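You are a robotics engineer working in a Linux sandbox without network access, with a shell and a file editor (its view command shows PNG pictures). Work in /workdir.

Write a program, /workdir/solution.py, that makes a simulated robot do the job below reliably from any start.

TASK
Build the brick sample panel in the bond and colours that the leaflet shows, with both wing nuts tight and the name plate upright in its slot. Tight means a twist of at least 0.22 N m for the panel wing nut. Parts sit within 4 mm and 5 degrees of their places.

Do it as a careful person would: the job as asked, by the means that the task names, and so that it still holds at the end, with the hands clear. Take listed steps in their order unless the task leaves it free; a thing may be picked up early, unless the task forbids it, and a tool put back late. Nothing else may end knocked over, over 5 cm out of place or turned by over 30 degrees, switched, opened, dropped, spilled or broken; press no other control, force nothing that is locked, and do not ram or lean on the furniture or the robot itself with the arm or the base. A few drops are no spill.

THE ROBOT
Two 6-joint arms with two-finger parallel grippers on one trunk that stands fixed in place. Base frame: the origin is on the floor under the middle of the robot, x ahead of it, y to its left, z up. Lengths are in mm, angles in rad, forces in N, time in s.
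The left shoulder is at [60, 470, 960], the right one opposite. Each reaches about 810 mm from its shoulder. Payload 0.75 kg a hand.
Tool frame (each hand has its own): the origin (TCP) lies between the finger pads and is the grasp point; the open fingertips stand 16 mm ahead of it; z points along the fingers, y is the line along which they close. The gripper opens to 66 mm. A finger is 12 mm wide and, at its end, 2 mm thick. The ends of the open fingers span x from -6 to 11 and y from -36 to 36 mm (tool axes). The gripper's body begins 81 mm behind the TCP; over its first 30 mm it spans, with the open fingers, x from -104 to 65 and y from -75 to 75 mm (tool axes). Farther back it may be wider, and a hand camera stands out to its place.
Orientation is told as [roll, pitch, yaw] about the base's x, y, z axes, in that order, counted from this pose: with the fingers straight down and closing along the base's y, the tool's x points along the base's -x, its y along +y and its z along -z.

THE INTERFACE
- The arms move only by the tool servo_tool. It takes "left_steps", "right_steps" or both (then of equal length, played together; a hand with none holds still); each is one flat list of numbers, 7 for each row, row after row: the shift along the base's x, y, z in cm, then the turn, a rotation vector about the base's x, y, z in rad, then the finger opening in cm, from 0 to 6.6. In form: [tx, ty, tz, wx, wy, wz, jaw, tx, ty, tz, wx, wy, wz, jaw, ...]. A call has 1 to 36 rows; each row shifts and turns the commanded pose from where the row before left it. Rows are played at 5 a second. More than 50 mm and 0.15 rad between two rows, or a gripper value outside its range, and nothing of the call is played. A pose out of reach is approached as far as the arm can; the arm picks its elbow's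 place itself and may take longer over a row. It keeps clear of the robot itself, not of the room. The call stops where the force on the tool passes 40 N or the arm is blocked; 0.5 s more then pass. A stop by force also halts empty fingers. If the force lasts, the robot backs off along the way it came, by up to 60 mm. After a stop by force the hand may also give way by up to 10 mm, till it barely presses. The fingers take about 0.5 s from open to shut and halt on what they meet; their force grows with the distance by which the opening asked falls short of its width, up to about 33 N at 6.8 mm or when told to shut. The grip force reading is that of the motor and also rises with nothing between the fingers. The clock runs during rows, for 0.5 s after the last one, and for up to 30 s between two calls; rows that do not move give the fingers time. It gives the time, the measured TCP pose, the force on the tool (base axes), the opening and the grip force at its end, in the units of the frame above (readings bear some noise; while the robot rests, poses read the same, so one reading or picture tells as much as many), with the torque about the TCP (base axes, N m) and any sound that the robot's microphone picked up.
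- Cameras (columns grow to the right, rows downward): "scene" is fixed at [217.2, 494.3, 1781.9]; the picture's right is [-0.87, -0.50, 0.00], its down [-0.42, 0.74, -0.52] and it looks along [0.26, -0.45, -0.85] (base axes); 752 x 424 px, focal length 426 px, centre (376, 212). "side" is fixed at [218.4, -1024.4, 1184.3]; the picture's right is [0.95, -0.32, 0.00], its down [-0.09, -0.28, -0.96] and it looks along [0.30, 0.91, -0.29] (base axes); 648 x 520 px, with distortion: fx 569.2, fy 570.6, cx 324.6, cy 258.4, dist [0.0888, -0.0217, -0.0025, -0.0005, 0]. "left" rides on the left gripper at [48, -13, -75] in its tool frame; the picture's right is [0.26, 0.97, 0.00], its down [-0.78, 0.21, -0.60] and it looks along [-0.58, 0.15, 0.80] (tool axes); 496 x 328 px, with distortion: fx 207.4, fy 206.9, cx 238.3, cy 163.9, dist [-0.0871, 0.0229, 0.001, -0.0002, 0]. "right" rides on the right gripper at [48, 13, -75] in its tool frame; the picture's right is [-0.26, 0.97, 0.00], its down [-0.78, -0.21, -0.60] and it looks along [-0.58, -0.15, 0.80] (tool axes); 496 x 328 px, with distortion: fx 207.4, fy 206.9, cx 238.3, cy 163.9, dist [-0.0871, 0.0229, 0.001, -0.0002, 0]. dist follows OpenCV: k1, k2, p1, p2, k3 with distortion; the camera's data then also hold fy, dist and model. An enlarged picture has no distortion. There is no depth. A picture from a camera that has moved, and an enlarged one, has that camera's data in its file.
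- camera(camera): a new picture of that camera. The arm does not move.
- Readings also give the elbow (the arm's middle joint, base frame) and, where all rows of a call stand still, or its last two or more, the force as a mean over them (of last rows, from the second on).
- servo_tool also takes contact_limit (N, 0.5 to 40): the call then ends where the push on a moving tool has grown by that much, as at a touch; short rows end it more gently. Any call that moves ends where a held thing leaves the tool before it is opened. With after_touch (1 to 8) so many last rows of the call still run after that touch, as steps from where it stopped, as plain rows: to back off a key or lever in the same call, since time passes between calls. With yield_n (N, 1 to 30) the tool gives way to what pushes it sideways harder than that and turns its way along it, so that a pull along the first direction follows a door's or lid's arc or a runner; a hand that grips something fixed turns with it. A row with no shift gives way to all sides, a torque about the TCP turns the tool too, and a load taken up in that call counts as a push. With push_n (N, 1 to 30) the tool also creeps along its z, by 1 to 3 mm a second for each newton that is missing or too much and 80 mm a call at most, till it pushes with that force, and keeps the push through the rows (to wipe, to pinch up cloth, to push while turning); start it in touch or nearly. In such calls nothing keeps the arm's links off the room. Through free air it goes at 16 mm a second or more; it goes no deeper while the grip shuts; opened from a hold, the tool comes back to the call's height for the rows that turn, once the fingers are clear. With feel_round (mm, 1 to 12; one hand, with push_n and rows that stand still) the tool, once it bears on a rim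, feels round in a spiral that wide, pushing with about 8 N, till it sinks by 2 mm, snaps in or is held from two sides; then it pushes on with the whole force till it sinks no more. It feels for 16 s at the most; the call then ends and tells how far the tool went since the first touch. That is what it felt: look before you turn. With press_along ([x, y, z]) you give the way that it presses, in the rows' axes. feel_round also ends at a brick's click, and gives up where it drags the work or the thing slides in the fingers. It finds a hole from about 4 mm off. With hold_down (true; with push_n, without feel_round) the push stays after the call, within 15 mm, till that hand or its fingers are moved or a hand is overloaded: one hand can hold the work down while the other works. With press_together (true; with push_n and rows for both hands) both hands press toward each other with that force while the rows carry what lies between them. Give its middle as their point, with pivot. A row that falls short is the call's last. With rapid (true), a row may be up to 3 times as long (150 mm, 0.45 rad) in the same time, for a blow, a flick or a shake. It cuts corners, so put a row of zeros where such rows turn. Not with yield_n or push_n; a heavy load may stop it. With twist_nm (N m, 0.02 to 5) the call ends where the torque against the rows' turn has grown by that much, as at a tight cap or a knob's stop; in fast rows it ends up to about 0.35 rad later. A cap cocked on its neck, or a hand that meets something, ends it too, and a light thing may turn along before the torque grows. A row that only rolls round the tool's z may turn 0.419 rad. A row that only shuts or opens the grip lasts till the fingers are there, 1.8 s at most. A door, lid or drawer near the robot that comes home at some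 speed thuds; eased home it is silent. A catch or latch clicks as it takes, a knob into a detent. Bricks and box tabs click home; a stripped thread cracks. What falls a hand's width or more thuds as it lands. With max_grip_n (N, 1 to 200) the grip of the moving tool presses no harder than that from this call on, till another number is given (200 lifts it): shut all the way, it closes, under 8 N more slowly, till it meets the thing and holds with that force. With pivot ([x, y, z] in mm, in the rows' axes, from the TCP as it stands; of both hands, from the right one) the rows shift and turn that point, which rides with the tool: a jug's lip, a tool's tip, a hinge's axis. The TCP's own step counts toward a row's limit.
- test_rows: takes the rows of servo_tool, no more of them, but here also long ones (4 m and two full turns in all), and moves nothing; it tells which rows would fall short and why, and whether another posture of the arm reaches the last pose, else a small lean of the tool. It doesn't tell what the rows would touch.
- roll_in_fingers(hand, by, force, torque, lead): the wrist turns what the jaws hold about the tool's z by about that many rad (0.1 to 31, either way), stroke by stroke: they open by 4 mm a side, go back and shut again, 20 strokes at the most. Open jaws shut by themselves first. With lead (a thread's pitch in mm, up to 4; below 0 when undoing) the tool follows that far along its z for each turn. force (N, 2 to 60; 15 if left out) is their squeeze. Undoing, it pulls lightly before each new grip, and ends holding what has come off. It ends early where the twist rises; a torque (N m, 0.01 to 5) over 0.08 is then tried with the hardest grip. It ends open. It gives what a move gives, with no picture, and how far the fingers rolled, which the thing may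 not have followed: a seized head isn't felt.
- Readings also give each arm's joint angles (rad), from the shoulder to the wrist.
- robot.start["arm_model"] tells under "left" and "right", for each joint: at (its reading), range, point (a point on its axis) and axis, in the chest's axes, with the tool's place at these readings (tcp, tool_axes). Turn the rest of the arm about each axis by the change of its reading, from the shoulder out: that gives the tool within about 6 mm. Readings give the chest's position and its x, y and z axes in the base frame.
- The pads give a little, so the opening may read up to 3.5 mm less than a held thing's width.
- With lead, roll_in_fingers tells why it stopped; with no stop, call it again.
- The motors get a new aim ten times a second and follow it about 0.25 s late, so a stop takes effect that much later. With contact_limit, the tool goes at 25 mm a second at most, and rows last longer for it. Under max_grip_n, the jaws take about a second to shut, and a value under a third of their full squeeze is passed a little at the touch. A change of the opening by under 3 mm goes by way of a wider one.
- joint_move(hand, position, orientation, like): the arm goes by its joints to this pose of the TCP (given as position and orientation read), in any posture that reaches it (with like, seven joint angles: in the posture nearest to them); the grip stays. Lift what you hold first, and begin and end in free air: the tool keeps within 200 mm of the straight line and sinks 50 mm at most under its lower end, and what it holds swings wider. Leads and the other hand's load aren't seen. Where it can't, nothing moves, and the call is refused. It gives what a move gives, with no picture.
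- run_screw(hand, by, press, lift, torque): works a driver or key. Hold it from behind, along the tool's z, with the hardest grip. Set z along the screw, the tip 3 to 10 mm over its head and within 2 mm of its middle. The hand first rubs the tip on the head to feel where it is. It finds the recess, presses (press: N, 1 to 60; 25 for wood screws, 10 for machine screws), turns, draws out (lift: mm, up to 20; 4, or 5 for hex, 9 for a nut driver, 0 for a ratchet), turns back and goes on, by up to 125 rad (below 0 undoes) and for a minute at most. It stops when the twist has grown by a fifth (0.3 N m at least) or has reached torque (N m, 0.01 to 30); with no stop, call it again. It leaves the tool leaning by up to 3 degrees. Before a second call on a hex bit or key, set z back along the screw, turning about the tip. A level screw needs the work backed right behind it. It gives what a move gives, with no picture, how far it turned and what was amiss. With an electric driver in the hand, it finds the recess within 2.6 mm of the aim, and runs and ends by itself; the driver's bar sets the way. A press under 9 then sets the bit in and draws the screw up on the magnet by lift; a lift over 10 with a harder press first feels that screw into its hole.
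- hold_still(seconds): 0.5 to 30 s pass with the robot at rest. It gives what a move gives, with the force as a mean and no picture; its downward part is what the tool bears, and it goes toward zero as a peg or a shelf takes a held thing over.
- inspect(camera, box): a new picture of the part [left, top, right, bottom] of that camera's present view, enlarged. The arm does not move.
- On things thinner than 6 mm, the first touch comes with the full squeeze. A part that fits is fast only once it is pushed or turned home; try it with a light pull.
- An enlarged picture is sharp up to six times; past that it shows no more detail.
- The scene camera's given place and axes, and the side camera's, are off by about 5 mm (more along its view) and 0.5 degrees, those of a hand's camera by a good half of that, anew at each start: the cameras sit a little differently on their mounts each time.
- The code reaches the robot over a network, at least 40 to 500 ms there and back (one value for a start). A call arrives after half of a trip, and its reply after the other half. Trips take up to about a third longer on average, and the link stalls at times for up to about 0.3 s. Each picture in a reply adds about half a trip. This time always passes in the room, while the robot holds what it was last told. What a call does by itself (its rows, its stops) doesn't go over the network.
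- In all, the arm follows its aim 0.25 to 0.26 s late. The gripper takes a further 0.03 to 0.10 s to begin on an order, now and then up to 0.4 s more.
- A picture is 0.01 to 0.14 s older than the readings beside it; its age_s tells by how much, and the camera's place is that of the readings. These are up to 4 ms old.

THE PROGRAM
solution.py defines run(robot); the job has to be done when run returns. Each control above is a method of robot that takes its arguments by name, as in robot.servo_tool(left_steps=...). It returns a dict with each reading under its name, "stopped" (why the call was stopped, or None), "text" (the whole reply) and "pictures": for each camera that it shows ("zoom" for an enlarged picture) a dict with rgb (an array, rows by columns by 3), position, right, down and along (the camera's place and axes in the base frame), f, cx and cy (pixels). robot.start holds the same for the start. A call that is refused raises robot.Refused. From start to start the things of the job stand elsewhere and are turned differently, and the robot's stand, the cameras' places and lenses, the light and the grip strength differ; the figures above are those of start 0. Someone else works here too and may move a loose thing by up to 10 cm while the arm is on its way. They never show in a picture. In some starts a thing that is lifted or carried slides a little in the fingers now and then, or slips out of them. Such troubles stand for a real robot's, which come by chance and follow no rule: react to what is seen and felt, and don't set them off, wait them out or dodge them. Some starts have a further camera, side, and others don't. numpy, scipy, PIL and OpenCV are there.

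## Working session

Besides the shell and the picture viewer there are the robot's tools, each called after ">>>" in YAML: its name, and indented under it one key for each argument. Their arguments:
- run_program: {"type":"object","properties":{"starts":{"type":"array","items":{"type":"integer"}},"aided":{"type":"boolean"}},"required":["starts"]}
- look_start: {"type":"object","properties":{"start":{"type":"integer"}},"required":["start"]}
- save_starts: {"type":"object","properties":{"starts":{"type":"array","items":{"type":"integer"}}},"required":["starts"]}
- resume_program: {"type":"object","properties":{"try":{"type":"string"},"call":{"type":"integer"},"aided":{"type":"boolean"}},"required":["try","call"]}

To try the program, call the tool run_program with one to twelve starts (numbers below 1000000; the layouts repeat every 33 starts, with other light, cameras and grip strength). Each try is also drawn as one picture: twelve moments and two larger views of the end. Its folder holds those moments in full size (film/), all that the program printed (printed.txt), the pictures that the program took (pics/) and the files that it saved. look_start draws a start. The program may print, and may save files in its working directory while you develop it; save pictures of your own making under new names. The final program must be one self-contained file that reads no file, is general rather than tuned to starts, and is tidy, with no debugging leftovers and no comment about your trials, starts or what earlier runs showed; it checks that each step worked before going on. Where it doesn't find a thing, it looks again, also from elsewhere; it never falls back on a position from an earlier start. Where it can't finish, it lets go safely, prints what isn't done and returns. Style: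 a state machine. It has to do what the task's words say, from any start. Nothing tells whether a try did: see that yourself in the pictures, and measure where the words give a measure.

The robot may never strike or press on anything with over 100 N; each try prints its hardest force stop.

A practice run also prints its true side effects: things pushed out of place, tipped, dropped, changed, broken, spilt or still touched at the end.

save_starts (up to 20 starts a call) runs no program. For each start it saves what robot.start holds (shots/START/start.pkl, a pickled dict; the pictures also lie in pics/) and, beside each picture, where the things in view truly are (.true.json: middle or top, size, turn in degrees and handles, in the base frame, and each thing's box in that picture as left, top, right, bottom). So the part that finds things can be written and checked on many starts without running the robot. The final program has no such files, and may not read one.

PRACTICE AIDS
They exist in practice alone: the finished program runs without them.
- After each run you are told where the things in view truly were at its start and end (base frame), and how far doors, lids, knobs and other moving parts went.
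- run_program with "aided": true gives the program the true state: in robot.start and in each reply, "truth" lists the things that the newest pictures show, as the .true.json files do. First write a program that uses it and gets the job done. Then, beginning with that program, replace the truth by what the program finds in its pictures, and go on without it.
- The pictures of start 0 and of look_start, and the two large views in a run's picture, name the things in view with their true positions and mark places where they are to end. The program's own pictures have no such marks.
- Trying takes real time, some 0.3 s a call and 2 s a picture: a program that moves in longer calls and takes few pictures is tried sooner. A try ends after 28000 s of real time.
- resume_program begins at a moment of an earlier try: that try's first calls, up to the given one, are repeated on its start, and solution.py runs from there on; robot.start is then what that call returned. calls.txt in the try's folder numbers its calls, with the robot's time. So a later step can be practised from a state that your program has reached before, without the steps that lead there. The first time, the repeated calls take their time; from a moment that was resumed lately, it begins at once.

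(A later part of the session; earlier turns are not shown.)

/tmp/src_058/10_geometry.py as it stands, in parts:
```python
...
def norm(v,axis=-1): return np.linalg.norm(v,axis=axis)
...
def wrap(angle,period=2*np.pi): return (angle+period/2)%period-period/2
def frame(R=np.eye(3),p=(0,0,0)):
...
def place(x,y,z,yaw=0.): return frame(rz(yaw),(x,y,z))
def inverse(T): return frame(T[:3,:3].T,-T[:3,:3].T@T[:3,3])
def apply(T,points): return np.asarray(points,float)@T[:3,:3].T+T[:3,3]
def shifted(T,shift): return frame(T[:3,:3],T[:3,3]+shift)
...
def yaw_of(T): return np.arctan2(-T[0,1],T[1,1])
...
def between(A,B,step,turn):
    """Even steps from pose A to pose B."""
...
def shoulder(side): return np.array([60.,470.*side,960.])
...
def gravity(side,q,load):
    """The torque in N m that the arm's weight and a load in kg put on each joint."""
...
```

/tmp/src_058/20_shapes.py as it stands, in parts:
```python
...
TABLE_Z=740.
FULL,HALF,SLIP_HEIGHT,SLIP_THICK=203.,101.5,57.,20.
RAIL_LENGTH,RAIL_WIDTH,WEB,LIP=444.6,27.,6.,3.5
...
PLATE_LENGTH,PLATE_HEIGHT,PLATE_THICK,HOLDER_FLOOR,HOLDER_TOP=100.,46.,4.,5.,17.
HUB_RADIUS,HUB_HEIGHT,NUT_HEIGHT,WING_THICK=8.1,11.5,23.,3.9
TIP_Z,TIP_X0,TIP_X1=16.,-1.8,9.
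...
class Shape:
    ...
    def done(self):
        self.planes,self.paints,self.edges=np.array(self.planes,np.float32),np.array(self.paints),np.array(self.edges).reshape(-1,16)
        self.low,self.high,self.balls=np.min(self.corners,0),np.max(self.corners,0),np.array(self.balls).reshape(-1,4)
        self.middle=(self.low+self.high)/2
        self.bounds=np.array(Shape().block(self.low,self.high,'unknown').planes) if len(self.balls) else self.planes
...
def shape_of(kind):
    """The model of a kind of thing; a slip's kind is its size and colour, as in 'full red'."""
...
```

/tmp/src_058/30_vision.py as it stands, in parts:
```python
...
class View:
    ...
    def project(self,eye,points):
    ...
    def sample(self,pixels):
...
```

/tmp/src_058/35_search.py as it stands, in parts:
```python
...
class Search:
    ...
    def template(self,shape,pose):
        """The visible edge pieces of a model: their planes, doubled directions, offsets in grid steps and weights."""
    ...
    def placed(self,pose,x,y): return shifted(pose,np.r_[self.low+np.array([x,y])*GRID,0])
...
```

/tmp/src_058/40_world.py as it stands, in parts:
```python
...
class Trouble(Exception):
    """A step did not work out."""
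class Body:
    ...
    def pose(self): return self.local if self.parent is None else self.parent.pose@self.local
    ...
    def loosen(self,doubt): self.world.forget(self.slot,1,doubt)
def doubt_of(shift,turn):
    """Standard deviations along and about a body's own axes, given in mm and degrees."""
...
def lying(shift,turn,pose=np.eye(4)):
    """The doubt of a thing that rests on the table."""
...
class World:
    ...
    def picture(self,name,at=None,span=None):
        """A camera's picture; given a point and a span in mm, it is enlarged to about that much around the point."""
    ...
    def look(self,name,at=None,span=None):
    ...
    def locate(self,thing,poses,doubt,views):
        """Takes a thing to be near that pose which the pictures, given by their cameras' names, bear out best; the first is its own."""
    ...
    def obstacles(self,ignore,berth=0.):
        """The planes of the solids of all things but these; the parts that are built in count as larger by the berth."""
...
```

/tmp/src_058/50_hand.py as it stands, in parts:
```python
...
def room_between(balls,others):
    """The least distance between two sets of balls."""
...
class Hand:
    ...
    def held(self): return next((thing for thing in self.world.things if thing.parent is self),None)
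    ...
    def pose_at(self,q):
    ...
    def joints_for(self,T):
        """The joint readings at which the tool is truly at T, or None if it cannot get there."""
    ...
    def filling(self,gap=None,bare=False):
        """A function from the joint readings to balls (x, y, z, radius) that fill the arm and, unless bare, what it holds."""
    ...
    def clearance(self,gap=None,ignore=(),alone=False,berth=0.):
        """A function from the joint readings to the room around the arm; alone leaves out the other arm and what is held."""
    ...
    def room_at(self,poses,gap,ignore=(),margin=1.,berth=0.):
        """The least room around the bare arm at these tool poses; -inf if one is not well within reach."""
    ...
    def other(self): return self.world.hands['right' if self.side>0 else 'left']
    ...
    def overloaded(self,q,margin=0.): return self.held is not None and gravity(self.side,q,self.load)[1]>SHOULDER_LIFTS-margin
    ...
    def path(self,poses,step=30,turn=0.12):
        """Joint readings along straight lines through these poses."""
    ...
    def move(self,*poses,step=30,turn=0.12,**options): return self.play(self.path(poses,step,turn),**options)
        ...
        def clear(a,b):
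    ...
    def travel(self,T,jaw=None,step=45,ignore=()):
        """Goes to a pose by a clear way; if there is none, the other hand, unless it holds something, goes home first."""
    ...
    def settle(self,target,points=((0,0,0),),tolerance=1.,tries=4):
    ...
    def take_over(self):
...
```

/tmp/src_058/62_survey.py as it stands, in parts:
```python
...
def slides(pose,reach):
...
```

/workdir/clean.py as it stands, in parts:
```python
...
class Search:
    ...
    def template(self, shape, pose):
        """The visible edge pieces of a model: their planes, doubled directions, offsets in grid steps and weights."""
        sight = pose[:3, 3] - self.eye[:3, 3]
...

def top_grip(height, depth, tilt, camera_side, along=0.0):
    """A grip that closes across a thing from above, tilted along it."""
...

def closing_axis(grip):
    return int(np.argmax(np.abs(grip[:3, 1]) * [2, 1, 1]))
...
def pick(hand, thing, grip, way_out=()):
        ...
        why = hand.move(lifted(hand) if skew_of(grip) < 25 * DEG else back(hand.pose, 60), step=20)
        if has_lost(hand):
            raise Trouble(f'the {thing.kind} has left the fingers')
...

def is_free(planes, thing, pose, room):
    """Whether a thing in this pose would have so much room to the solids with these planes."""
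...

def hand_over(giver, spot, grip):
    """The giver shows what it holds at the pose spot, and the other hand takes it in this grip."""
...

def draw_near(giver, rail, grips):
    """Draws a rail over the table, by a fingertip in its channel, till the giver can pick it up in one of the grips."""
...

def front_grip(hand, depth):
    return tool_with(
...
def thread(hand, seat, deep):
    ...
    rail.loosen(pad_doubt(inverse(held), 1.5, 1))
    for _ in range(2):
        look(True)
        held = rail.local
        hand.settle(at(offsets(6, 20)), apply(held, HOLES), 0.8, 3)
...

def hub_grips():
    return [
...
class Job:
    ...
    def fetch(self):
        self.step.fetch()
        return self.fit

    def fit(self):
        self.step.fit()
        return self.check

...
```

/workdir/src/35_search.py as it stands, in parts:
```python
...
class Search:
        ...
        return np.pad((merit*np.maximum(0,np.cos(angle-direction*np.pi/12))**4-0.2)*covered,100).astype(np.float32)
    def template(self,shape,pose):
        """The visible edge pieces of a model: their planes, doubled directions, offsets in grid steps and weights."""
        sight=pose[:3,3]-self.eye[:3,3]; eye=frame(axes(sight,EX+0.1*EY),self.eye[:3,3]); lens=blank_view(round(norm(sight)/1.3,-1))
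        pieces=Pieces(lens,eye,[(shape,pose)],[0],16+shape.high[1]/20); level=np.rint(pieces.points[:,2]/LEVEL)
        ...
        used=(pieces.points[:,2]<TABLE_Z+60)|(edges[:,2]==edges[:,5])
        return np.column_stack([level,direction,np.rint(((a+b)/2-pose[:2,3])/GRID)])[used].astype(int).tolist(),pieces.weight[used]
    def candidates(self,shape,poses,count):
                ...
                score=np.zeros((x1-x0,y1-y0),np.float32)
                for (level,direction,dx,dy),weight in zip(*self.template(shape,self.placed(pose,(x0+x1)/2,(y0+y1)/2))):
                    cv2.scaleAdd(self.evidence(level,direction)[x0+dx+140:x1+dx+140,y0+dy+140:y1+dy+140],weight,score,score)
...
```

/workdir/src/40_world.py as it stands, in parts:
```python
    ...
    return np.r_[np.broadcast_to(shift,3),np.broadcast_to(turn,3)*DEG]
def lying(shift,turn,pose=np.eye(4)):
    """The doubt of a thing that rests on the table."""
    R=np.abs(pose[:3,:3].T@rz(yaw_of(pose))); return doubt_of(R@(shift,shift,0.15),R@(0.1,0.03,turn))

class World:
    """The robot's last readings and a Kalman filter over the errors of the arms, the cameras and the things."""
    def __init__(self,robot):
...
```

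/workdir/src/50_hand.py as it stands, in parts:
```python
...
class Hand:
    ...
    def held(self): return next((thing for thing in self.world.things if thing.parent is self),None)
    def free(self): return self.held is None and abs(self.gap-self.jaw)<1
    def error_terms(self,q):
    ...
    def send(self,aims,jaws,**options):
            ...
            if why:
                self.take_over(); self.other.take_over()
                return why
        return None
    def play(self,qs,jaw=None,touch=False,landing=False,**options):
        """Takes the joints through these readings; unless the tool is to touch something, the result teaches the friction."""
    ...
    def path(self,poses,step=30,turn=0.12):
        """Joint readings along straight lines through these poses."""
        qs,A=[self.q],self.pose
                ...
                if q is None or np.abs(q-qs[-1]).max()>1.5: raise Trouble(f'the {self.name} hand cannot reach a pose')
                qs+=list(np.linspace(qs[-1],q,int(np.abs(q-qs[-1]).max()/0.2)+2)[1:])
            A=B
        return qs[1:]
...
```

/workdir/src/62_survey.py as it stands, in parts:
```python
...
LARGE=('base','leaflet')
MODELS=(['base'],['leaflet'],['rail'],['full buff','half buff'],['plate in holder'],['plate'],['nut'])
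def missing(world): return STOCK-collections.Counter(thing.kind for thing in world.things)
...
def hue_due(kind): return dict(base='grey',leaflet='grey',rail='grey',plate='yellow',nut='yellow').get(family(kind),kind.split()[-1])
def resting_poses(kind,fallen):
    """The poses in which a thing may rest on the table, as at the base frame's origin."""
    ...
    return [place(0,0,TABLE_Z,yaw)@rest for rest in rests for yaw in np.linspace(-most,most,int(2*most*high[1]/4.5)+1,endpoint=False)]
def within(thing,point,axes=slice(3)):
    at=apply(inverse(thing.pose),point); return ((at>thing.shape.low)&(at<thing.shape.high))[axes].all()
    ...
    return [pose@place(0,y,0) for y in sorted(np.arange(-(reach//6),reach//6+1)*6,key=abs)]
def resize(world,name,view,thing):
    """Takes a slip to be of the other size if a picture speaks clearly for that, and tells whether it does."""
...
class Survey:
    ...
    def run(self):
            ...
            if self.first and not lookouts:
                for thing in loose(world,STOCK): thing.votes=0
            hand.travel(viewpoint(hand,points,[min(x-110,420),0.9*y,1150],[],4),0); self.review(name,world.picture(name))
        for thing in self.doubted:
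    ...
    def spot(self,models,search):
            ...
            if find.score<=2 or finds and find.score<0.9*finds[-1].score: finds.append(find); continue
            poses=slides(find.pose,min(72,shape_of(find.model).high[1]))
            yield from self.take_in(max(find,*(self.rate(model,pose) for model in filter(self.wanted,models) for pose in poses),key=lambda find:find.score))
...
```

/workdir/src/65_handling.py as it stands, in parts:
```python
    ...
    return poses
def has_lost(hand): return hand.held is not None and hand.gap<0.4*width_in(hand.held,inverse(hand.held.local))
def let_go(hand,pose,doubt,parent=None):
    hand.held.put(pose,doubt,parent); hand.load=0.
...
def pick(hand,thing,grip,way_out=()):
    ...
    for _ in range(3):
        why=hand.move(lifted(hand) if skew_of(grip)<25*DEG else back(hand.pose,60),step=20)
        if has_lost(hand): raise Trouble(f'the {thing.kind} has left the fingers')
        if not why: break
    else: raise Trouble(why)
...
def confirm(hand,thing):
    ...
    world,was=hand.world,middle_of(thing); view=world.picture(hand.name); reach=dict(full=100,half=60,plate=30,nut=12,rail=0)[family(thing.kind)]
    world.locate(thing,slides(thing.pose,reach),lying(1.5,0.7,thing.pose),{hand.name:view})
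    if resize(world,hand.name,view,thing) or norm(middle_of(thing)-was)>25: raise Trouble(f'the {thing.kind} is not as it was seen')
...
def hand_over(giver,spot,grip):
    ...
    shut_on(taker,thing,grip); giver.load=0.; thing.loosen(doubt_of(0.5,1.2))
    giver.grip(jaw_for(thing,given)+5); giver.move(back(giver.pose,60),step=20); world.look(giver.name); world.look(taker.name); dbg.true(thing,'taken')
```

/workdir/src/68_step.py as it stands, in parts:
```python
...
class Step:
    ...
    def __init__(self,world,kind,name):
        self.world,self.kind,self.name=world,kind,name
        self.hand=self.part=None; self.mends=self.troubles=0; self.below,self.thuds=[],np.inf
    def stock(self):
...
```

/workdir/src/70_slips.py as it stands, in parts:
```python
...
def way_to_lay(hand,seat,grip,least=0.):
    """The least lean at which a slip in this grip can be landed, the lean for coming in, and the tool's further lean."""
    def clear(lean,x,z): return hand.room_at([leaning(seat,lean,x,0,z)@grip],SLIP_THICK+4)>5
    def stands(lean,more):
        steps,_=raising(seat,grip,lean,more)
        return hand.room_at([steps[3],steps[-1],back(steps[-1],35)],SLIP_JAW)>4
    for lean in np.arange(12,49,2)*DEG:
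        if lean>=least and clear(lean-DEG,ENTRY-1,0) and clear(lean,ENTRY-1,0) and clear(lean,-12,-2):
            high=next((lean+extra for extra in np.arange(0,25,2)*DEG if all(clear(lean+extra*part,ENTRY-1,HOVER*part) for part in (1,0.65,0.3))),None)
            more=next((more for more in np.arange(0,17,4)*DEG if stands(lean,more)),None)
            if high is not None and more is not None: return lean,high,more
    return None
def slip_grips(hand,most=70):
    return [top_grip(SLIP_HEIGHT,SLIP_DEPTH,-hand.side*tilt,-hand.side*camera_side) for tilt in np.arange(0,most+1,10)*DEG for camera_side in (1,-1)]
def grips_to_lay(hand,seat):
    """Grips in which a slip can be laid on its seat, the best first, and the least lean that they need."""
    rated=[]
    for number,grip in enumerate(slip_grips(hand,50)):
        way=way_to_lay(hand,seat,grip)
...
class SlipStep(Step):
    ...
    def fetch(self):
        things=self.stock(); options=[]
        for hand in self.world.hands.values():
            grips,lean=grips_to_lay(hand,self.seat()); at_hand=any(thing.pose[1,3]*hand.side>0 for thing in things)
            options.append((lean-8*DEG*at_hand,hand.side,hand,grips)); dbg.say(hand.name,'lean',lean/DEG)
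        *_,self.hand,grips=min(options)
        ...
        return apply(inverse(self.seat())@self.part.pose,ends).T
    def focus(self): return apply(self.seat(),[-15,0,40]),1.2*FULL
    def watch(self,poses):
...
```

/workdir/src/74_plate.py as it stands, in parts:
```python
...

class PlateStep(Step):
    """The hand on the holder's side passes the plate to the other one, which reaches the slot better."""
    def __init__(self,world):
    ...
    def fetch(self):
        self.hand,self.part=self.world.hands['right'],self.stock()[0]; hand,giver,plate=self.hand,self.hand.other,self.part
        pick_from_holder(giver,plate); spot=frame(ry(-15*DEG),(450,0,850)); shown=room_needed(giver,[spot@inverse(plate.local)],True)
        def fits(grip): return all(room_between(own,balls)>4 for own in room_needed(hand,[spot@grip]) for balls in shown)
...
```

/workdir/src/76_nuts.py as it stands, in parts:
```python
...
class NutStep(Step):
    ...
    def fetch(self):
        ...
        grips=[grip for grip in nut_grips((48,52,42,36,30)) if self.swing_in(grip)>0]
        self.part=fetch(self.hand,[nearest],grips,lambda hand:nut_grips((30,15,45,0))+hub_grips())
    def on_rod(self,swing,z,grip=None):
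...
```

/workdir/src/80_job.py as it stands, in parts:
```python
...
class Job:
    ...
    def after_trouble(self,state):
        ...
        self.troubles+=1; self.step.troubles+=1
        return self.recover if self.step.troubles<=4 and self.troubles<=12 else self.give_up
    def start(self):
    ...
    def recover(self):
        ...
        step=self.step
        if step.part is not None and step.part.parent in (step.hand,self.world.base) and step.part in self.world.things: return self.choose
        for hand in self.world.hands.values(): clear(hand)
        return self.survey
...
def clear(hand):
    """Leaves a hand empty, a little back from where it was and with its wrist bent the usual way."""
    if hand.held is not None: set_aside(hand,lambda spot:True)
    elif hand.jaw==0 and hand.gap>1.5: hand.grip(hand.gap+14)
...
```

```bash
cd /workdir && cat > t41.py <<'EOF'
from dev import *
w=pickle.load(open('runs/058_start140/state0184.pkl','rb')); rec=pickle.load(open('runs/058_start140/rec.pkl','rb'))
i=[k for k,r in enumerate(rec) if r['why'] and 'force' in r['why']][0]; h=w.hands['left']; t=[t for t in loose(w,['half red'])][0]
room=h.clearance(20,[t],True)
for r in rec[i-3:i+3]: print(r['h'],f1(r['start'],2),f1(r['goal'],2),f1(r['q'],2),r['n'],f1(r['F']),f1(h.pose_at(r['q'])[:3,3]),f1([room(r['start']),room(r['goal']),room(r['q'])]))
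print([ (k.kind,f1(k.pose[:3,3],0)) for k in w.things if k.kind in('leaflet','plate','base')])
EOF
python3 t41.py
```

```text
left [0.24 1.04 0.81 0.52 0.80 1.52] [0.24 1.05 0.82 0.52 0.80 1.52] [0.24 1.04 0.83 0.53 0.80 1.52] 1 [4.8 -1.7 -0.9] [697.2 240.9 818.6] [24.7 26.0 24.7]
left [0.24 1.04 0.83 0.53 0.80 1.52] [0.26 1.18 0.64 0.49 0.83 1.58] [0.26 1.17 0.66 0.49 0.83 1.57] 2 [-9.6 1.9 2.1] [707.2 227.3 792.7] [24.7 16.1 14.2]
left [0.26 1.17 0.66 0.49 0.83 1.57] [0.26 1.18 0.64 0.49 0.83 1.58] [0.26 1.17 0.66 0.49 0.83 1.57] 1 [-4.3 0.1 1.4] [708.1 228.6 792.8] [14.2 16.1 14.2]
left [0.26 1.17 0.65 0.49 0.83 1.57] [0.22 0.94 0.96 0.55 0.79 1.47] [0.22 1.02 0.94 0.56 0.79 1.46] 3 [-3.8 -0.5 -2.6] [680.8 256.7 797.5] [14.7 36.1 8.7]
left [0.22 1.02 0.94 0.56 0.79 1.46] [0.84 0.55 1.72 0.61 0.57 1.90] [0.84 0.56 1.70 0.60 0.58 1.91] 28 [-0.5 -0.2 0.4] [359.9 47.0 823.4] [8.7 55.6 55.2]
left [0.84 0.56 1.70 0.60 0.58 1.91] [0.84 0.59 1.74 0.69 0.50 1.80] [0.84 0.59 1.73 0.69 0.51 1.80] 1 [0.3 -1.8 0.0] [360.6 46.7 803.0] [54.2 32.5 34.7]
[('base', '[616 -12 740]'), ('plate', '[639 323 745]'), ('leaflet', '[645 -274 740]')]
```

```bash
cd /workdir && cat > t41.py <<'EOF'
from dev import *
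for run in ('058_start140','058_start142','056_start103','056_start115'):
  for r in pickle.load(open(f'runs/{run}/rec.pkl','rb')):
    g=gravity(SIDE[r['h']],r['start'],r['load'])[1]; d=r['goal'][1]-r['start'][1]
    if r['why'] and 'force' in r['why'] or g>10 and d<-0.04 and r['n']<8 and r['load']>0: print(run,r['h'],r['load'],f"g {g:.1f} d {d:.2f} n {r['n']} elbow {r['goal'][2]-r['start'][2]:.2f} miss {r['q'][1]-r['goal'][1]:.3f}",r['touch'],bool(r['why']))
EOF
python3 t41.py
```

```text
058_start140 left 0.21 g 11.6 d -0.23 n 3 elbow 0.31 miss 0.080 False True
058_start140 right 0.21 g 10.3 d -0.09 n 4 elbow -0.08 miss -0.010 False False
058_start140 right 0.21 g 10.3 d -0.09 n 4 elbow -0.08 miss 0.002 False False
058_start140 left 0.25 g 10.3 d -0.13 n 4 elbow -0.00 miss -0.013 False False
058_start140 left 0.25 g 10.3 d -0.13 n 4 elbow -0.00 miss -0.006 False False
058_start140 right 0.42 g 10.4 d -0.16 n 4 elbow 0.01 miss -0.003 False False
058_start140 left 0.25 g 11.0 d -0.12 n 4 elbow -0.00 miss 0.004 False False
058_start140 left 0.25 g 10.9 d -0.19 n 5 elbow -0.14 miss -0.003 False False
058_start142 left 0.21 g 11.0 d -0.04 n 7 elbow 0.12 miss -0.004 True False
058_start142 left 0.21 g 11.6 d -0.24 n 3 elbow 0.31 miss -0.004 False False
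058_start142 right 0.21 g 10.2 d -0.09 n 4 elbow -0.07 miss 0.003 False False
058_start142 left 0.42 g 12.2 d -0.04 n 4 elbow 0.27 miss 0.041 True False
058_start142 left 0.25 g 10.4 d -0.13 n 4 elbow -0.00 miss -0.003 False False
058_start142 left 0.25 g 10.2 d -0.07 n 5 elbow -0.36 miss -0.002 False False
058_start142 left 0.42 g 10.3 d -0.11 n 4 elbow -0.06 miss -0.005 False False
058_start142 right 0.42 g 10.5 d -0.16 n 4 elbow 0.01 miss -0.001 False False
058_start142 left 0.25 g 11.3 d -0.12 n 4 elbow -0.00 miss 0.000 False False
058_start142 left 0.25 g 11.2 d -0.27 n 5 elbow 0.02 miss -0.005 False False
056_start103 left 0.42 g 13.2 d -0.25 n 27 elbow -0.16 miss 0.252 True True
056_start103 left 0.42 g 13.3 d -0.05 n 1 elbow 0.12 miss 0.045 False False
056_start103 left 0.42 g 13.2 d -0.05 n 1 elbow 0.08 miss 0.045 False False
056_start103 left 0.25 g 10.1 d -0.14 n 4 elbow -0.00 miss -0.001 False False
056_start103 right 0.25 g 11.3 d -0.06 n 3 elbow -0.06 miss -0.000 False False
056_start103 left 0.21 g 10.4 d -0.09 n 4 elbow -0.07 miss 0.001 False False
056_start103 left 0.21 g 11.5 d -0.13 n 4 elbow 0.02 miss -0.026 False False
056_start103 left 0.21 g 11.6 d -0.14 n 4 elbow 0.03 miss 0.003 False False
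056_start103 right 0.21 g 10.8 d -0.06 n 4 elbow -0.12 miss 0.006 False True
056_start103 right 0.21 g 10.5 d -0.08 n 4 elbow -0.08 miss -0.015 False False
056_start103 right 0.21 g 10.9 d -0.05 n 1 elbow 0.12 miss 0.007 False False
056_start103 left 0.25 g 11.3 d -0.12 n 4 elbow -0.00 miss 0.002 False False
056_start103 left 0.25 g 11.3 d -0.26 n 5 elbow 0.01 miss 0.010 False False
056_start103 left 0.25 g 11.3 d -0.13 n 4 elbow 0.02 miss -0.009 False False
056_start103 left 0.25 g 11.2 d -0.36 n 5 elbow 0.19 miss 0.005 False False
056_start103 right 0.42 g 10.5 d -0.16 n 4 elbow 0.01 miss -0.015 False False
056_start103 right 0.42 g 10.5 d -0.16 n 4 elbow 0.01 miss -0.006 False False
056_start103 right 0.21 g 10.6 d -0.10 n 4 elbow -0.05 miss -0.010 False False
056_start103 left 0.25 g 11.5 d -0.12 n 4 elbow -0.01 miss -0.007 False False
056_start103 left 0.25 g 11.4 d -0.30 n 5 elbow 0.09 miss -0.011 False False
056_start103 left 0.03 g 10.1 d -0.07 n 5 elbow 0.08 miss 0.003 True False
056_start115 right 0.42 g 12.6 d -0.05 n 1 elbow 0.11 miss 0.055 False False
056_start115 right 0.42 g 12.6 d -0.06 n 1 elbow 0.11 miss 0.055 False False
056_start115 left 0.21 g 11.2 d -0.10 n 4 elbow -0.03 miss 0.002 False False
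056_start115 right 0.21 g 10.4 d -0.08 n 4 elbow -0.08 miss -0.000 False False
056_start115 left 0.25 g 10.2 d -0.14 n 4 elbow -0.00 miss -0.004 False False
056_start115 right 0.42 g 11.8 d -0.04 n 6 elbow 0.23 miss -0.015 True False
056_start115 left 0.25 g 11.4 d -0.12 n 4 elbow -0.01 miss 0.011 False False
056_start115 left 0.25 g 11.4 d -0.30 n 5 elbow 0.09 miss 0.010 False False
056_start115 right 0.42 g 10.7 d -0.14 n 4 elbow -0.01 miss -0.005 False False
056_start115 right 0.21 g 10.4 d -0.08 n 4 elbow -0.09 miss -0.017 False False
056_start115 right 0.21 g 10.6 d -0.07 n 4 elbow -0.10 miss -0.012 False False
056_start115 left 0.25 g 11.2 d -0.12 n 4 elbow -0.00 miss 0.000 False False
056_start115 left 0.25 g 11.1 d -0.25 n 5 elbow -0.03 miss 0.008 False False
```

```bash
cd /workdir && cat > /tmp/e2.py <<'EOF'
import sys; sys.path.insert(0,'/workdir')
from ed import *
# shapes
sub('20',"        self.low,self.high,self.balls=np.min(self.corners,0),np.max(self.corners,0),np.array(self.balls).reshape(-1,4)\n",
"        self.corners,self.balls=np.array(self.corners),np.array(self.balls).reshape(-1,4); self.low,self.high=self.corners.min(0),self.corners.max(0)\n")
open('src/20_shapes.py','a').write('''def on_table(kind,R,middle=(0,0)):
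    """The pose with these axes in which a thing touches the table, with its middle over this point."""
    shape=shape_of(kind); return frame(R,np.r_[middle[:2]-R[:2]@shape.middle,TABLE_Z-(shape.corners@R[2]).min()])
def stands(pose): return pose[2,2]>0.9
''')
sub('35',"    def template(self,shape,pose):\n","    def template(self,shape,pose,x,y):\n")
sub('35','"""The visible edge pieces of a model: their','"""The visible edge pieces of a model at a grid point: their')
sub('35',"        sight=pose[:3,3]-self.eye[:3,3];","        point=self.low+np.array([x,y])*GRID; pose=self.placed(pose,x,y); sight=pose[:3,3]-self.eye[:3,3];")
sub('35',"((a+b)/2-pose[:2,3])/GRID","((a+b)/2-point)/GRID")
sub('35',"self.template(shape,self.placed(pose,(x0+x1)/2,(y0+y1)/2))","self.template(shape,pose,(x0+x1)/2,(y0+y1)/2)")
cut('40',"def lying(","\nclass World",'''def lying(shift,turn,pose=np.eye(4)):
    """The doubt of a thing that rests on the table; one that has fallen over may lie less evenly."""
    R=np.abs(pose[:3,:3].T@rz(yaw_of(pose))); lift,roll,pitch=(0.15,0.1,0.03) if stands(pose) else (0.5,1.5,1.5)
    return doubt_of(R@(shift,shift,lift),R@(roll,pitch,turn))
''')
# hand
sub('50',"    def free(self):",'''    def has_lost(self): return self.held is not None and self.gap<0.4*width_in(self.held,inverse(self.held.local))
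    def free(self):''')
sub('50','''                self.take_over(); self.other.take_over()
                return why
        return None
''','''                self.take_over(); self.other.take_over(); break
        for hand in (self,self.other):
            if hand.has_lost(): raise Trouble(f'the {hand.held.kind} has left the fingers')
        return why
''')
sub('50','''"""Joint readings along straight lines through these poses."""''','''"""Joint readings along straight lines through these poses; a shoulder near the end of its strength rises slowly."""''')
sub('50',"                qs+=list(np.linspace(qs[-1],q,int(np.abs(q-qs[-1]).max()/0.2)+2)[1:])\n",
"                rows=max(np.abs(q-qs[-1]).max()/0.2,(qs[-1][1]-q[1])/0.025*self.overloaded(qs[-1],0.9))\n                qs+=list(np.linspace(qs[-1],q,int(rows)+2)[1:])\n")
# survey
sub('62',"MODELS=(['base'],['leaflet'],['rail'],","MODELS=(['base'],['rail'],['leaflet'],")
cut('62',"def resting_poses(","def within(",'''def falls(kind):
    """The axes with which a thing may come to rest when it falls over: flat or propped on an edge, a nut on its side."""
    if kind=='nut': return [ry(NUT_FALLEN)]+[ry(-np.pi/2)@rz(roll*DEG) for roll in (0,-16,16)]
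    return [ry(tilt*DEG) for tilt in (90,73,107)]*(kind=='plate' or family(kind) in ('full','half'))
def resting_poses(kind,fallen):
    """The poses in which a thing may rest on the table, as at the base frame's origin."""
    rests=[(np.eye(3),0.6 if kind in LARGE else np.pi/2)]*(fallen or kind!='plate')+[(R,np.pi if kind=='nut' else np.pi/2) for R in falls(kind)*fallen]
    return [on_table(kind,rz(yaw)@R) for R,most in rests for yaw in np.linspace(-most,most,int(2*most*shape_of(kind).high[1]/4.5)+1,endpoint=False)]
''')
sub('62','''def resize(world''','''def likenesses(kind,pose,reach):
    """The slides of a pose and, for a fallen thing, the other ways in which it may lie there."""
    middle=apply(pose,shape_of(kind).middle)
    return slides(pose,reach)+[on_table(kind,rz(yaw_of(pose))@R,middle) for R in falls(kind) if not stands(pose)]
def resize(world''')
sub('62',"poses=slides(find.pose,min(72,shape_of(find.model).high[1]))","poses=likenesses(find.model,find.pose,min(72,shape_of(find.model).high[1]))")
sub('62',"                for thing in loose(world,STOCK): thing.votes=0\n","                for thing in loose(world,set(STOCK)-set(LARGE)): thing.votes=0\n")
sub('20',"HUB_RADIUS,HUB_HEIGHT,NUT_HEIGHT,WING_THICK=8.1,11.5,23.,3.9","HUB_RADIUS,HUB_HEIGHT,NUT_HEIGHT,WING_THICK,NUT_FALLEN=8.1,11.5,23.,3.9,-118*DEG")
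# handling
sub('65',"        if has_lost(hand): raise Trouble(f'the {thing.kind} has left the fingers')\n","")
sub('65',"def has_lost(hand): return hand.held is not None and hand.gap<0.4*width_in(hand.held,inverse(hand.held.local))\n","")
sub('65',"else back(hand.pose,60),step=20)","else back(hand.pose,60),step=20,touch=len(poses)>1)")
sub('65',"world.locate(thing,slides(thing.pose,reach),","world.locate(thing,likenesses(thing.kind,thing.pose,reach),")
sub('65',"def top_grip(",'''FLAT={0:0,90*DEG:90*DEG}
SETTLES={'full':FLAT,'half':FLAT,'plate':FLAT,'rail':{0:0,70*DEG:0},'nut':{0:0,-18*DEG:0,NUT_FALLEN:NUT_FALLEN}}
def top_grip(''')
sub('65',"def closing_axis(",'''def flat_grips(thing):
    """Grips across the height of a slip or plate that lies flat, beside its middle to leave room for the other hand."""
    below=inverse(on_table(thing.kind,ry(np.pi/2)))@place(0,0,TABLE_Z); thick=2*thing.shape.high[0]; along=25 if thing.kind=='plate' else 16
    return [below@top_grip(thick,min(thick+1-5.4*np.sin(tilt),15),-side*tilt,camera_side,side*along)
        for tilt in np.array([20,10,30,0,40])*DEG for side in (1,-1) for camera_side in (1,-1)]
def closing_axis(''')
cut('65',"def is_free(","def hand_over(",'''def room_for(planes,thing,pose):
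    """The room between a thing in this pose and the solids with these planes."""
    balls=thing.shape.balls; outside=(planes[:,:,:3]@apply(pose,balls[:,:3]).T+planes[:,:,3:]).max(1)
    return (outside-balls[:,3]).min()
def settled(thing,pose):
    """Where a thing comes to rest that is let go on the table in this pose; SETTLES gives its tilts before and after."""
    tilts=SETTLES[family(thing.kind)]; tilt=max(tilts,key=lambda tilt:ry(tilt)[2]@pose[2,:3])
    return on_table(thing.kind,rz(yaw_of(pose) if tilts[tilt] else wrap(yaw_of(pose),np.pi))@ry(tilts[tilt]),apply(pose,thing.shape.middle))
def free_spots(hand,thing,grip):
    """Poses in which a thing in this grip can be let go on the table, clear of all others: first upright and between the arms."""
    world=hand.world; planes=world.obstacles([thing,world.table]); edge=apply(world.table.pose,world.table.shape.low)[0]
    balls,jaw=hand.body.shape.balls,jaw_for(thing,grip)
    for tilt,turn,yaw in itertools.product(SETTLES[family(thing.kind)],(0,0.5,-0.5,1,-1,1.5,-1.5),(0,np.pi)):
        rest=on_table(thing.kind,rz(yaw+turn)@ry(tilt))
        if (apply(rest@grip,balls[:,:3])[:,2]-balls[:,3]).min()<TABLE_Z-2: continue
        places=itertools.product(edge+np.arange(20+apply(rest,thing.shape.corners)[:,0].max(),270,10),range(-400,401,40))
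        for x,y in sorted(places,key=lambda at:np.hypot(at[0]-400,at[1])):
            spot=shifted(rest,(x,y,0)); T=spot@grip
            if room_for(planes,thing,spot)>14 and hand.room_at([T,back(T,50),shifted(T,40*EZ)],jaw,[thing],berth=BERTH)>-2: yield spot
def spot_for(hand,thing,grip,suits=lambda pose:True):
    """One of the first free spots, from which the thing comes to rest in a pose that suits; None if there is none."""
    return next((spot for spot in itertools.islice(free_spots(hand,thing,grip),50) if suits(settled(thing,spot))),None)
def put_down(hand,spot=None):
    """Puts the held thing down on this spot, or on any free one."""
    world,thing=hand.world,hand.held
    if spot is None: spot=spot_for(hand,thing,inverse(thing.local))
    if spot is None: raise Trouble(f'there is no place to put the {thing.kind} down')
    def at(height): return shifted(spot,height*EZ)@inverse(thing.local)
    make_room(hand,[at(0),at(80)]); hand.travel(at(25),step=25); thing.loosen(pad_doubt(inverse(thing.local),2,2))
    world.look(hand.name); world.look('scene',spot[:3,3],1.2*thing.shape.high[1]*2+100); dbg.true(thing,'to put')
    hand.settle(at(12),tolerance=1.5,tries=2); hand.move(at(2),at(-2.5),step=6,touch=True)
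    jaw,rest=jaw_for(thing,inverse(thing.local)),settled(thing,thing.pose); let_go(hand,rest,lying(2,1,rest))
    hand.grip(jaw); hand.move(back(hand.pose,50),step=20,touch=True); world.look(hand.name); dbg.true(thing,'put')
def fetch(hand,things,grips,any_grips):
    """Gets one of the things into a hand in one of the grips. If none lies right for that, one is first set down where it does."""
    def suits(pose): return rated_grips(hand,thing,pose,grips)
    for tries_left in (3,2,1,0):
        ways=[(*rated,thing) for thing in things for rated in rated_grips(hand,thing,thing.pose,grips)]
        if ways:
            _,grip,thing=min(ways,key=lambda way:way[0])
            pick(hand,thing,grip)
            return thing
        if tries_left:
            giver,thing,grip=way_to_bring(hand,things,grips,any_grips); pick(giver,thing,grip)
            put_down(giver,spot_for(giver,thing,inverse(thing.local),suits))
            if giver is not hand: giver.travel(home(giver))
    raise Trouble(f'no {things[0].kind} comes within reach of the {hand.name} hand')
def way_to_bring(taker,things,grips,any_grips):
    """A hand, one of the things and a grip with which it can be brought to a free spot, best to one from which the taker gets it."""
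    pairs=sorted(itertools.product((taker,taker.other),things),key=lambda pair:norm(pair[1].pose[:3,3]-shoulder(pair[0].side))); ways=[]
    for hand,thing in pairs:
        for _,grip in rated_grips(hand,thing,thing.pose,any_grips(hand))[:12]:
            if spot_for(hand,thing,grip,functools.partial(rated_grips,taker,thing,grips=grips)) is not None: return hand,thing,grip
            ways.append((hand,thing,grip))
    for way in ways:
        if spot_for(*way) is not None: return way
    for hand,thing in pairs[:2]:
        grip=skew_grip(hand,thing) if stands(thing.pose) else None
        if grip is not None: return hand,thing,grip
    raise Trouble(f'no {things[0].kind} can be reached')
def way_to_draw(giver,thing,grips):
    """The shifts, sideways if need be and toward the robot, after which the giver can pick a thing up in one of the grips."""
    planes=giver.world.obstacles([thing,giver.world.table]); least=min(5,room_for(planes,thing,thing.pose)-1)
    R,asides=(thing.pose[:3,:3],[0]) if thing.kind=='rail' else (np.eye(3),[0,40,-40,80,-80,130,-130])
    for aside in asides:
        if any(room_for(planes,thing,shifted(thing.pose,y*EY))<least for y in np.linspace(0,aside,5)): continue
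        for distance in range(30,171,15):
            if room_for(planes,thing,shifted(thing.pose,R@[-distance,aside,0]))<least: break
            if rated_grips(giver,thing,settled(thing,shifted(thing.pose,R@[20-distance,aside,0])),grips): return [aside*EY]*bool(aside)+[R@[-distance,aside,0]]
    return []
def draw_near(giver,thing,grips):
    """Draws a rail or a thing that lies flat over the table, by a fingertip on its middle, unless the giver can pick it up as it lies."""
    world,rail=giver.world,thing.kind=='rail'; top,press=(LIP+WEB,3) if rail else (2*thing.shape.high[0],9)
    shifts=[] if rated_grips(giver,thing,thing.pose,grips) else way_to_draw(giver,thing,grips)
    if not shifts: return
    def at(shift,x,z): return tool_with(pointing(0.7*azimuth_to(hand,middle_of(thing)),lean),[TIP_X1,0,TIP_Z],np.r_[middle_of(thing)[:2],TABLE_Z+top]+shift+[x,0,z])
    for hand,lean in itertools.product((giver,giver.other),np.arange(25,51,5)*DEG):
        if hand.room_at([at(0,3,40),at(0,3,3),*(at(shift,-9,3) for shift in shifts),at(shifts[-1],0,40)],0,[thing],berth=BERTH)>3: break
    else: return
    make_room(hand,[at(0,3,40),at(shifts[-1],0,40)]); hand.travel(at(0,3,40),0); confirm(hand,thing); hand.settle(at(0,3,12),tolerance=1.5,tries=2); dbg.say('pick','DRAW',hand.name,np.array(shifts),lean/DEG)
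    hand.move(at(0,3,-press),*(at(shift,-9,-press) for shift in shifts),at(shifts[-1],-6,0),step=12,touch=True); dbg.state(hand,'drawn'); hand.move(at(shifts[-1],0,40),step=15)
    corners=[thing.pose]+[settled(thing,shifted(thing.pose,shift-9*EX*(not rail))) for shift in shifts]
    poses=corners[-1:]+[pose for start,end in zip(corners,corners[1:]) for pose in between(end,start,5,1)]; thing.put(poses[0],lying(2,1,poses[0]))
    views={hand.name:world.picture(hand.name),'scene':world.picture('scene',middle_of(thing),max(200,2*thing.shape.high[1]))}
    world.locate(thing,poses,lying(3,2 if rail else 6,poses[0]),views); dbg.true(thing,'drawn')
def meeting(giver,thing,given,grips):
    """A pose between the arms in which the giver can show a thing, and one of the grips in which the other hand can take it there."""
    taker=giver.other
    for x,z,lean in itertools.product((450,410,370),(850,900,950),(-15*DEG,0)):
        spot=frame(ry(lean),(x,0,z)); T=spot@given
        if giver.room_at([T,back(T,60)],jaw_for(thing,given),[thing])<10: continue
        shown=giver.filling(jaw_for(thing,given),True)(giver.joints_for(T))
        for grip in grips:
            T,jaw=spot@grip,jaw_for(thing,grip)+12
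            if taker.room_at([T,back(T,110)],jaw,[thing])>10 and room_between(taker.filling(jaw)(taker.joints_for(T)),shown)>4: return spot,grip
    return None
def pass_on(giver,grips):
    """Gets what the giver holds into the other hand, in one of the grips."""
    way=meeting(giver,giver.held,inverse(giver.held.local),grips)
    if way is None: raise Trouble(f'the {giver.held.kind} cannot be passed on')
    dbg.say('meeting',way[0][:3,3],way[0][0,2],way[1][:3,2]); hand_over(giver,*way)
def pick_flat(hand,thing,grips):
    """Picks up a thing that lies flat, so that it can be turned up and passed on in one of the grips."""
    own=[grip for grip in flat_grips(thing) if meeting(hand,thing,grip,grips)]
    nearer=hand if middle_of(thing)[1]*hand.side>-40 else hand.other
    draw_near(nearer,thing,flat_grips(thing)); fetch(hand,[thing],own,lambda hand:flat_grips(thing))
''')
sub('65',"jaw_for(thing,given)+5","min(OPEN,jaw_for(thing,given)+5)")
cut('72',"def draw_near(","def front_grip(","")
sub('72',"""        for _ in range(2):
            if not rated_grips(giver,rail,rail.pose,grips): draw_near(giver,rail,grips)
""","""        for _ in range(2): draw_near(giver,rail,grips)
""")
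# slips
sub('70',"    def clear(lean,x,z): return hand.room_at([leaning(seat,lean,x,0,z)@grip],SLIP_THICK+4)>5\n",
"""    def clear(lean,x,z): return hand.room_at([leaning(seat,lean,x,0,z)@grip],SLIP_THICK+4)>5
    def comes_in(lean,high):
        hovers=[leaning(seat,high,ENTRY,y,HOVER+4)@grip for y in (-6,3)]
        return all(clear(lean+(high-lean)*part,ENTRY-1,HOVER*part) for part in (1,0.65,0.3)) and hand.room_at(hovers,SLIP_THICK+4,margin=0.3)>0
""")
sub('70',"if all(clear(lean+extra*part,ENTRY-1,HOVER*part) for part in (1,0.65,0.3))),None)","if comes_in(lean,lean+extra)),None)")
sub('70',"def stands(lean,more):","def rises(lean,more):"); sub('70',"if stands(lean,more)","if rises(lean,more)")
sub('70',"def slip_grips(hand,most=70):\n    return [top_grip(SLIP_HEIGHT,SLIP_DEPTH,-hand.side*tilt,-hand.side*camera_side) for tilt in np.arange(0,most+1,10)*DEG for camera_side in (1,-1)]\n",
'''def slip_grips(hand,tilts=range(0,71,10),along=0):
    return [top_grip(SLIP_HEIGHT,SLIP_DEPTH,-hand.side*tilt*DEG,-hand.side*camera_side,along*hand.side) for tilt in tilts for camera_side in (1,-1)]
def set_upright(world,slip):
    """One hand turns a fallen slip up, and the other takes it and stands it on the table."""
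    giver=world.hands['left' if middle_of(slip)[1]>0 else 'right']; grips=slip_grips(giver.other,(30,20,40),16)
    pick_flat(giver,slip,grips); pass_on(giver,grips); put_down(giver.other)
''')
sub('70',"slip_grips(hand,50)","slip_grips(hand,range(0,51,10))")
sub('70',"""        things=self.stock(); options=[]
""",'''        """Takes the hand that needs the least lean; it counts for a hand that the slip is on its side, and against it that it has failed."""
        things=self.stock(); options=[]
        for thing in things:
            if not stands(thing.pose): set_upright(self.world,thing)
''')
sub('70',"options.append((lean-8*DEG*at_hand,","failed=hand is self.hand and self.troubles>2\n            options.append((lean+2*max(0,lean-26*DEG)-8*DEG*at_hand+10*DEG*failed,")
# plate
cut('74',"        pick_from_holder(giver,plate); spot=","    def focus(",'''        grips=sorted(plate_grips(hand,(20,15,25,30),28,13),key=self.least_lean)
        if stands(plate.pose): pick_from_holder(giver,plate)
        else: find_foot(giver if middle_of(plate)[1]>-100 else hand,plate); pick_flat(giver,plate,grips)
        pass_on(giver,grips)
''')
sub('74',"\nclass PlateStep",'''def find_foot(hand,plate):
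    """Makes sure which long edge of a fallen plate is its foot: the one beside the blank strip."""
    middle=middle_of(plate); watch(hand,apply(plate.pose,plate.shape.corners),middle+[-110,0,200],[]); view=hand.world.look(hand.name,middle,150)
    def brightness(height):
        strip=list(itertools.product([-PLATE_THICK/2],range(-36,37),range(height-2,height+3)))
        return view.sample(view.project(hand.camera.pose,apply(plate.pose,strip))).mean()
    dbg.say('foot',brightness(9),brightness(37))
    if brightness(9)<brightness(37):
        pose=plate.pose@frame(rx(np.pi),PLATE_HEIGHT*EZ); plate.put(pose,lying(1.5,1,pose))

class PlateStep''')
# nuts
sub('76',"def hub_grips():",'''def fallen_grips(nut):
    """Level grips across the wings of a nut that lies on its side, with the fingertips on the table; best from the wings' side."""
    grips,wings=[],apply(nut.pose,17*EZ)
    for lean,roll in itertools.product(np.array([45,38,30,15,0,-20])*DEG,(0,np.pi)):
        depth=(wings[2]-TABLE_Z+0.5-5.4*abs(np.sin(lean)))/np.cos(lean)
        grips.append(inverse(nut.pose)@tool_with(pointing(yaw_of(nut.pose),lean,roll),FINGERTIP-depth*EZ,wings))
    return grips
def hub_grips():''')
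sub('76',"lambda hand:nut_grips((30,15,45,0))+hub_grips())","lambda hand:nut_grips((30,15,45,0))+hub_grips() if stands(nearest.pose) else fallen_grips(nearest))")
# job
sub('68',"self.mends=self.troubles=0;","self.mends=self.troubles=self.fits_left=0;")
sub('80',"self.step.troubles<=4 and self.troubles<=12","self.step.troubles<=7 and self.troubles<=24")
sub('80',"        self.step.fetch()\n","        self.step.fits_left=0; self.step.fetch(); self.step.fits_left=3\n")
sub('80',"        self.step.fit()\n","        self.step.fits_left-=1; self.step.fit()\n")
sub('80',"        if step.part is not None and step.part.parent in (step.hand,self.world.base) and step.part in self.world.things: return self.choose\n",
"        if step.part in self.world.things and (step.part.parent is self.world.base or step.part.parent is step.hand and step.fits_left>0): return self.choose\n")
sub('80',"if has_lost(hand):","if hand.has_lost():")
sub('80',"set_aside(hand,lambda spot:True)","put_down(hand)")
EOF
python3 /tmp/e2.py && python3 build.py && grep -n "is_free\|set_aside\|can_put" src/*; export OMP_NUM_THREADS=1; (python3 t17.py 0 1 2 3 4 5 6 7 8 9 > o1.txt 2>&1 & python3 t17.py 10 11 12 13 14 15 16 17 18 19 > o2.txt 2>&1; wait); cat o1.txt o2.txt | paste - - | cut -c1-200
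```

```text
3443 lines; too long: []
===== 0 {} [670. -60.]	sim 640 looks 192 cpu 10 picks 21 ['half red', 'DRAW', 'plate']
===== 1 {} [670. -60.]	sim 659 looks 196 cpu 12 picks 23 ['half red', 'DRAW', 'DRAW', 'plate', 'nut']
===== 2 {} [620. -10.]	sim 634 looks 192 cpu 11 picks 21 ['half red', 'DRAW']
===== 3 {} [620. -10.]	sim 644 looks 196 cpu 9 picks 22 ['DRAW']
===== 4 {} [670. -60.]	sim 642 looks 192 cpu 10 picks 21 ['half red', 'DRAW', 'plate']
===== 5 {} [620. -10.]	sim 645 looks 196 cpu 9 picks 22 ['DRAW']
===== 6 {} [620. -10.]	sim 628 looks 192 cpu 11 picks 20 []
===== 7 {} [620. -10.]	sim 651 looks 200 cpu 9 picks 22 []
===== 8 {} [620. -10.]	sim 622 looks 192 cpu 10 picks 20 ['half red']
===== 9 {} [620. -10.]	sim 643 looks 196 cpu 8 picks 22 ['DRAW']
===== 10 {} [620. -10.]	sim 622 looks 192 cpu 12 picks 20 ['half red']
===== 11 {} [620. -10.]	sim 657 looks 200 cpu 12 picks 22 []
===== 12 {} [620. -10.]	sim 632 looks 192 cpu 12 picks 21 ['half red', 'DRAW']
===== 13 {} [620. -10.]	sim 658 looks 200 cpu 9 picks 23 ['DRAW']
===== 14 {} [620. -10.]	sim 626 looks 192 cpu 9 picks 21 ['DRAW']
===== 15 {} [620. -10.]	sim 642 looks 196 cpu 9 picks 22 ['DRAW']
===== 16 {} [620. -60.]	sim 655 looks 196 cpu 12 picks 22 ['half red', 'DRAW']
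===== 17 {} [670. -60.]	sim 675 looks 200 cpu 14 picks 23 ['half red', 'DRAW', 'plate', 'nut']
===== 18 {} [620. -10.]	sim 631 looks 192 cpu 8 picks 21 ['DRAW']
===== 19 {} [620. -10.]	sim 648 looks 196 cpu 11 picks 22 ['DRAW']
```

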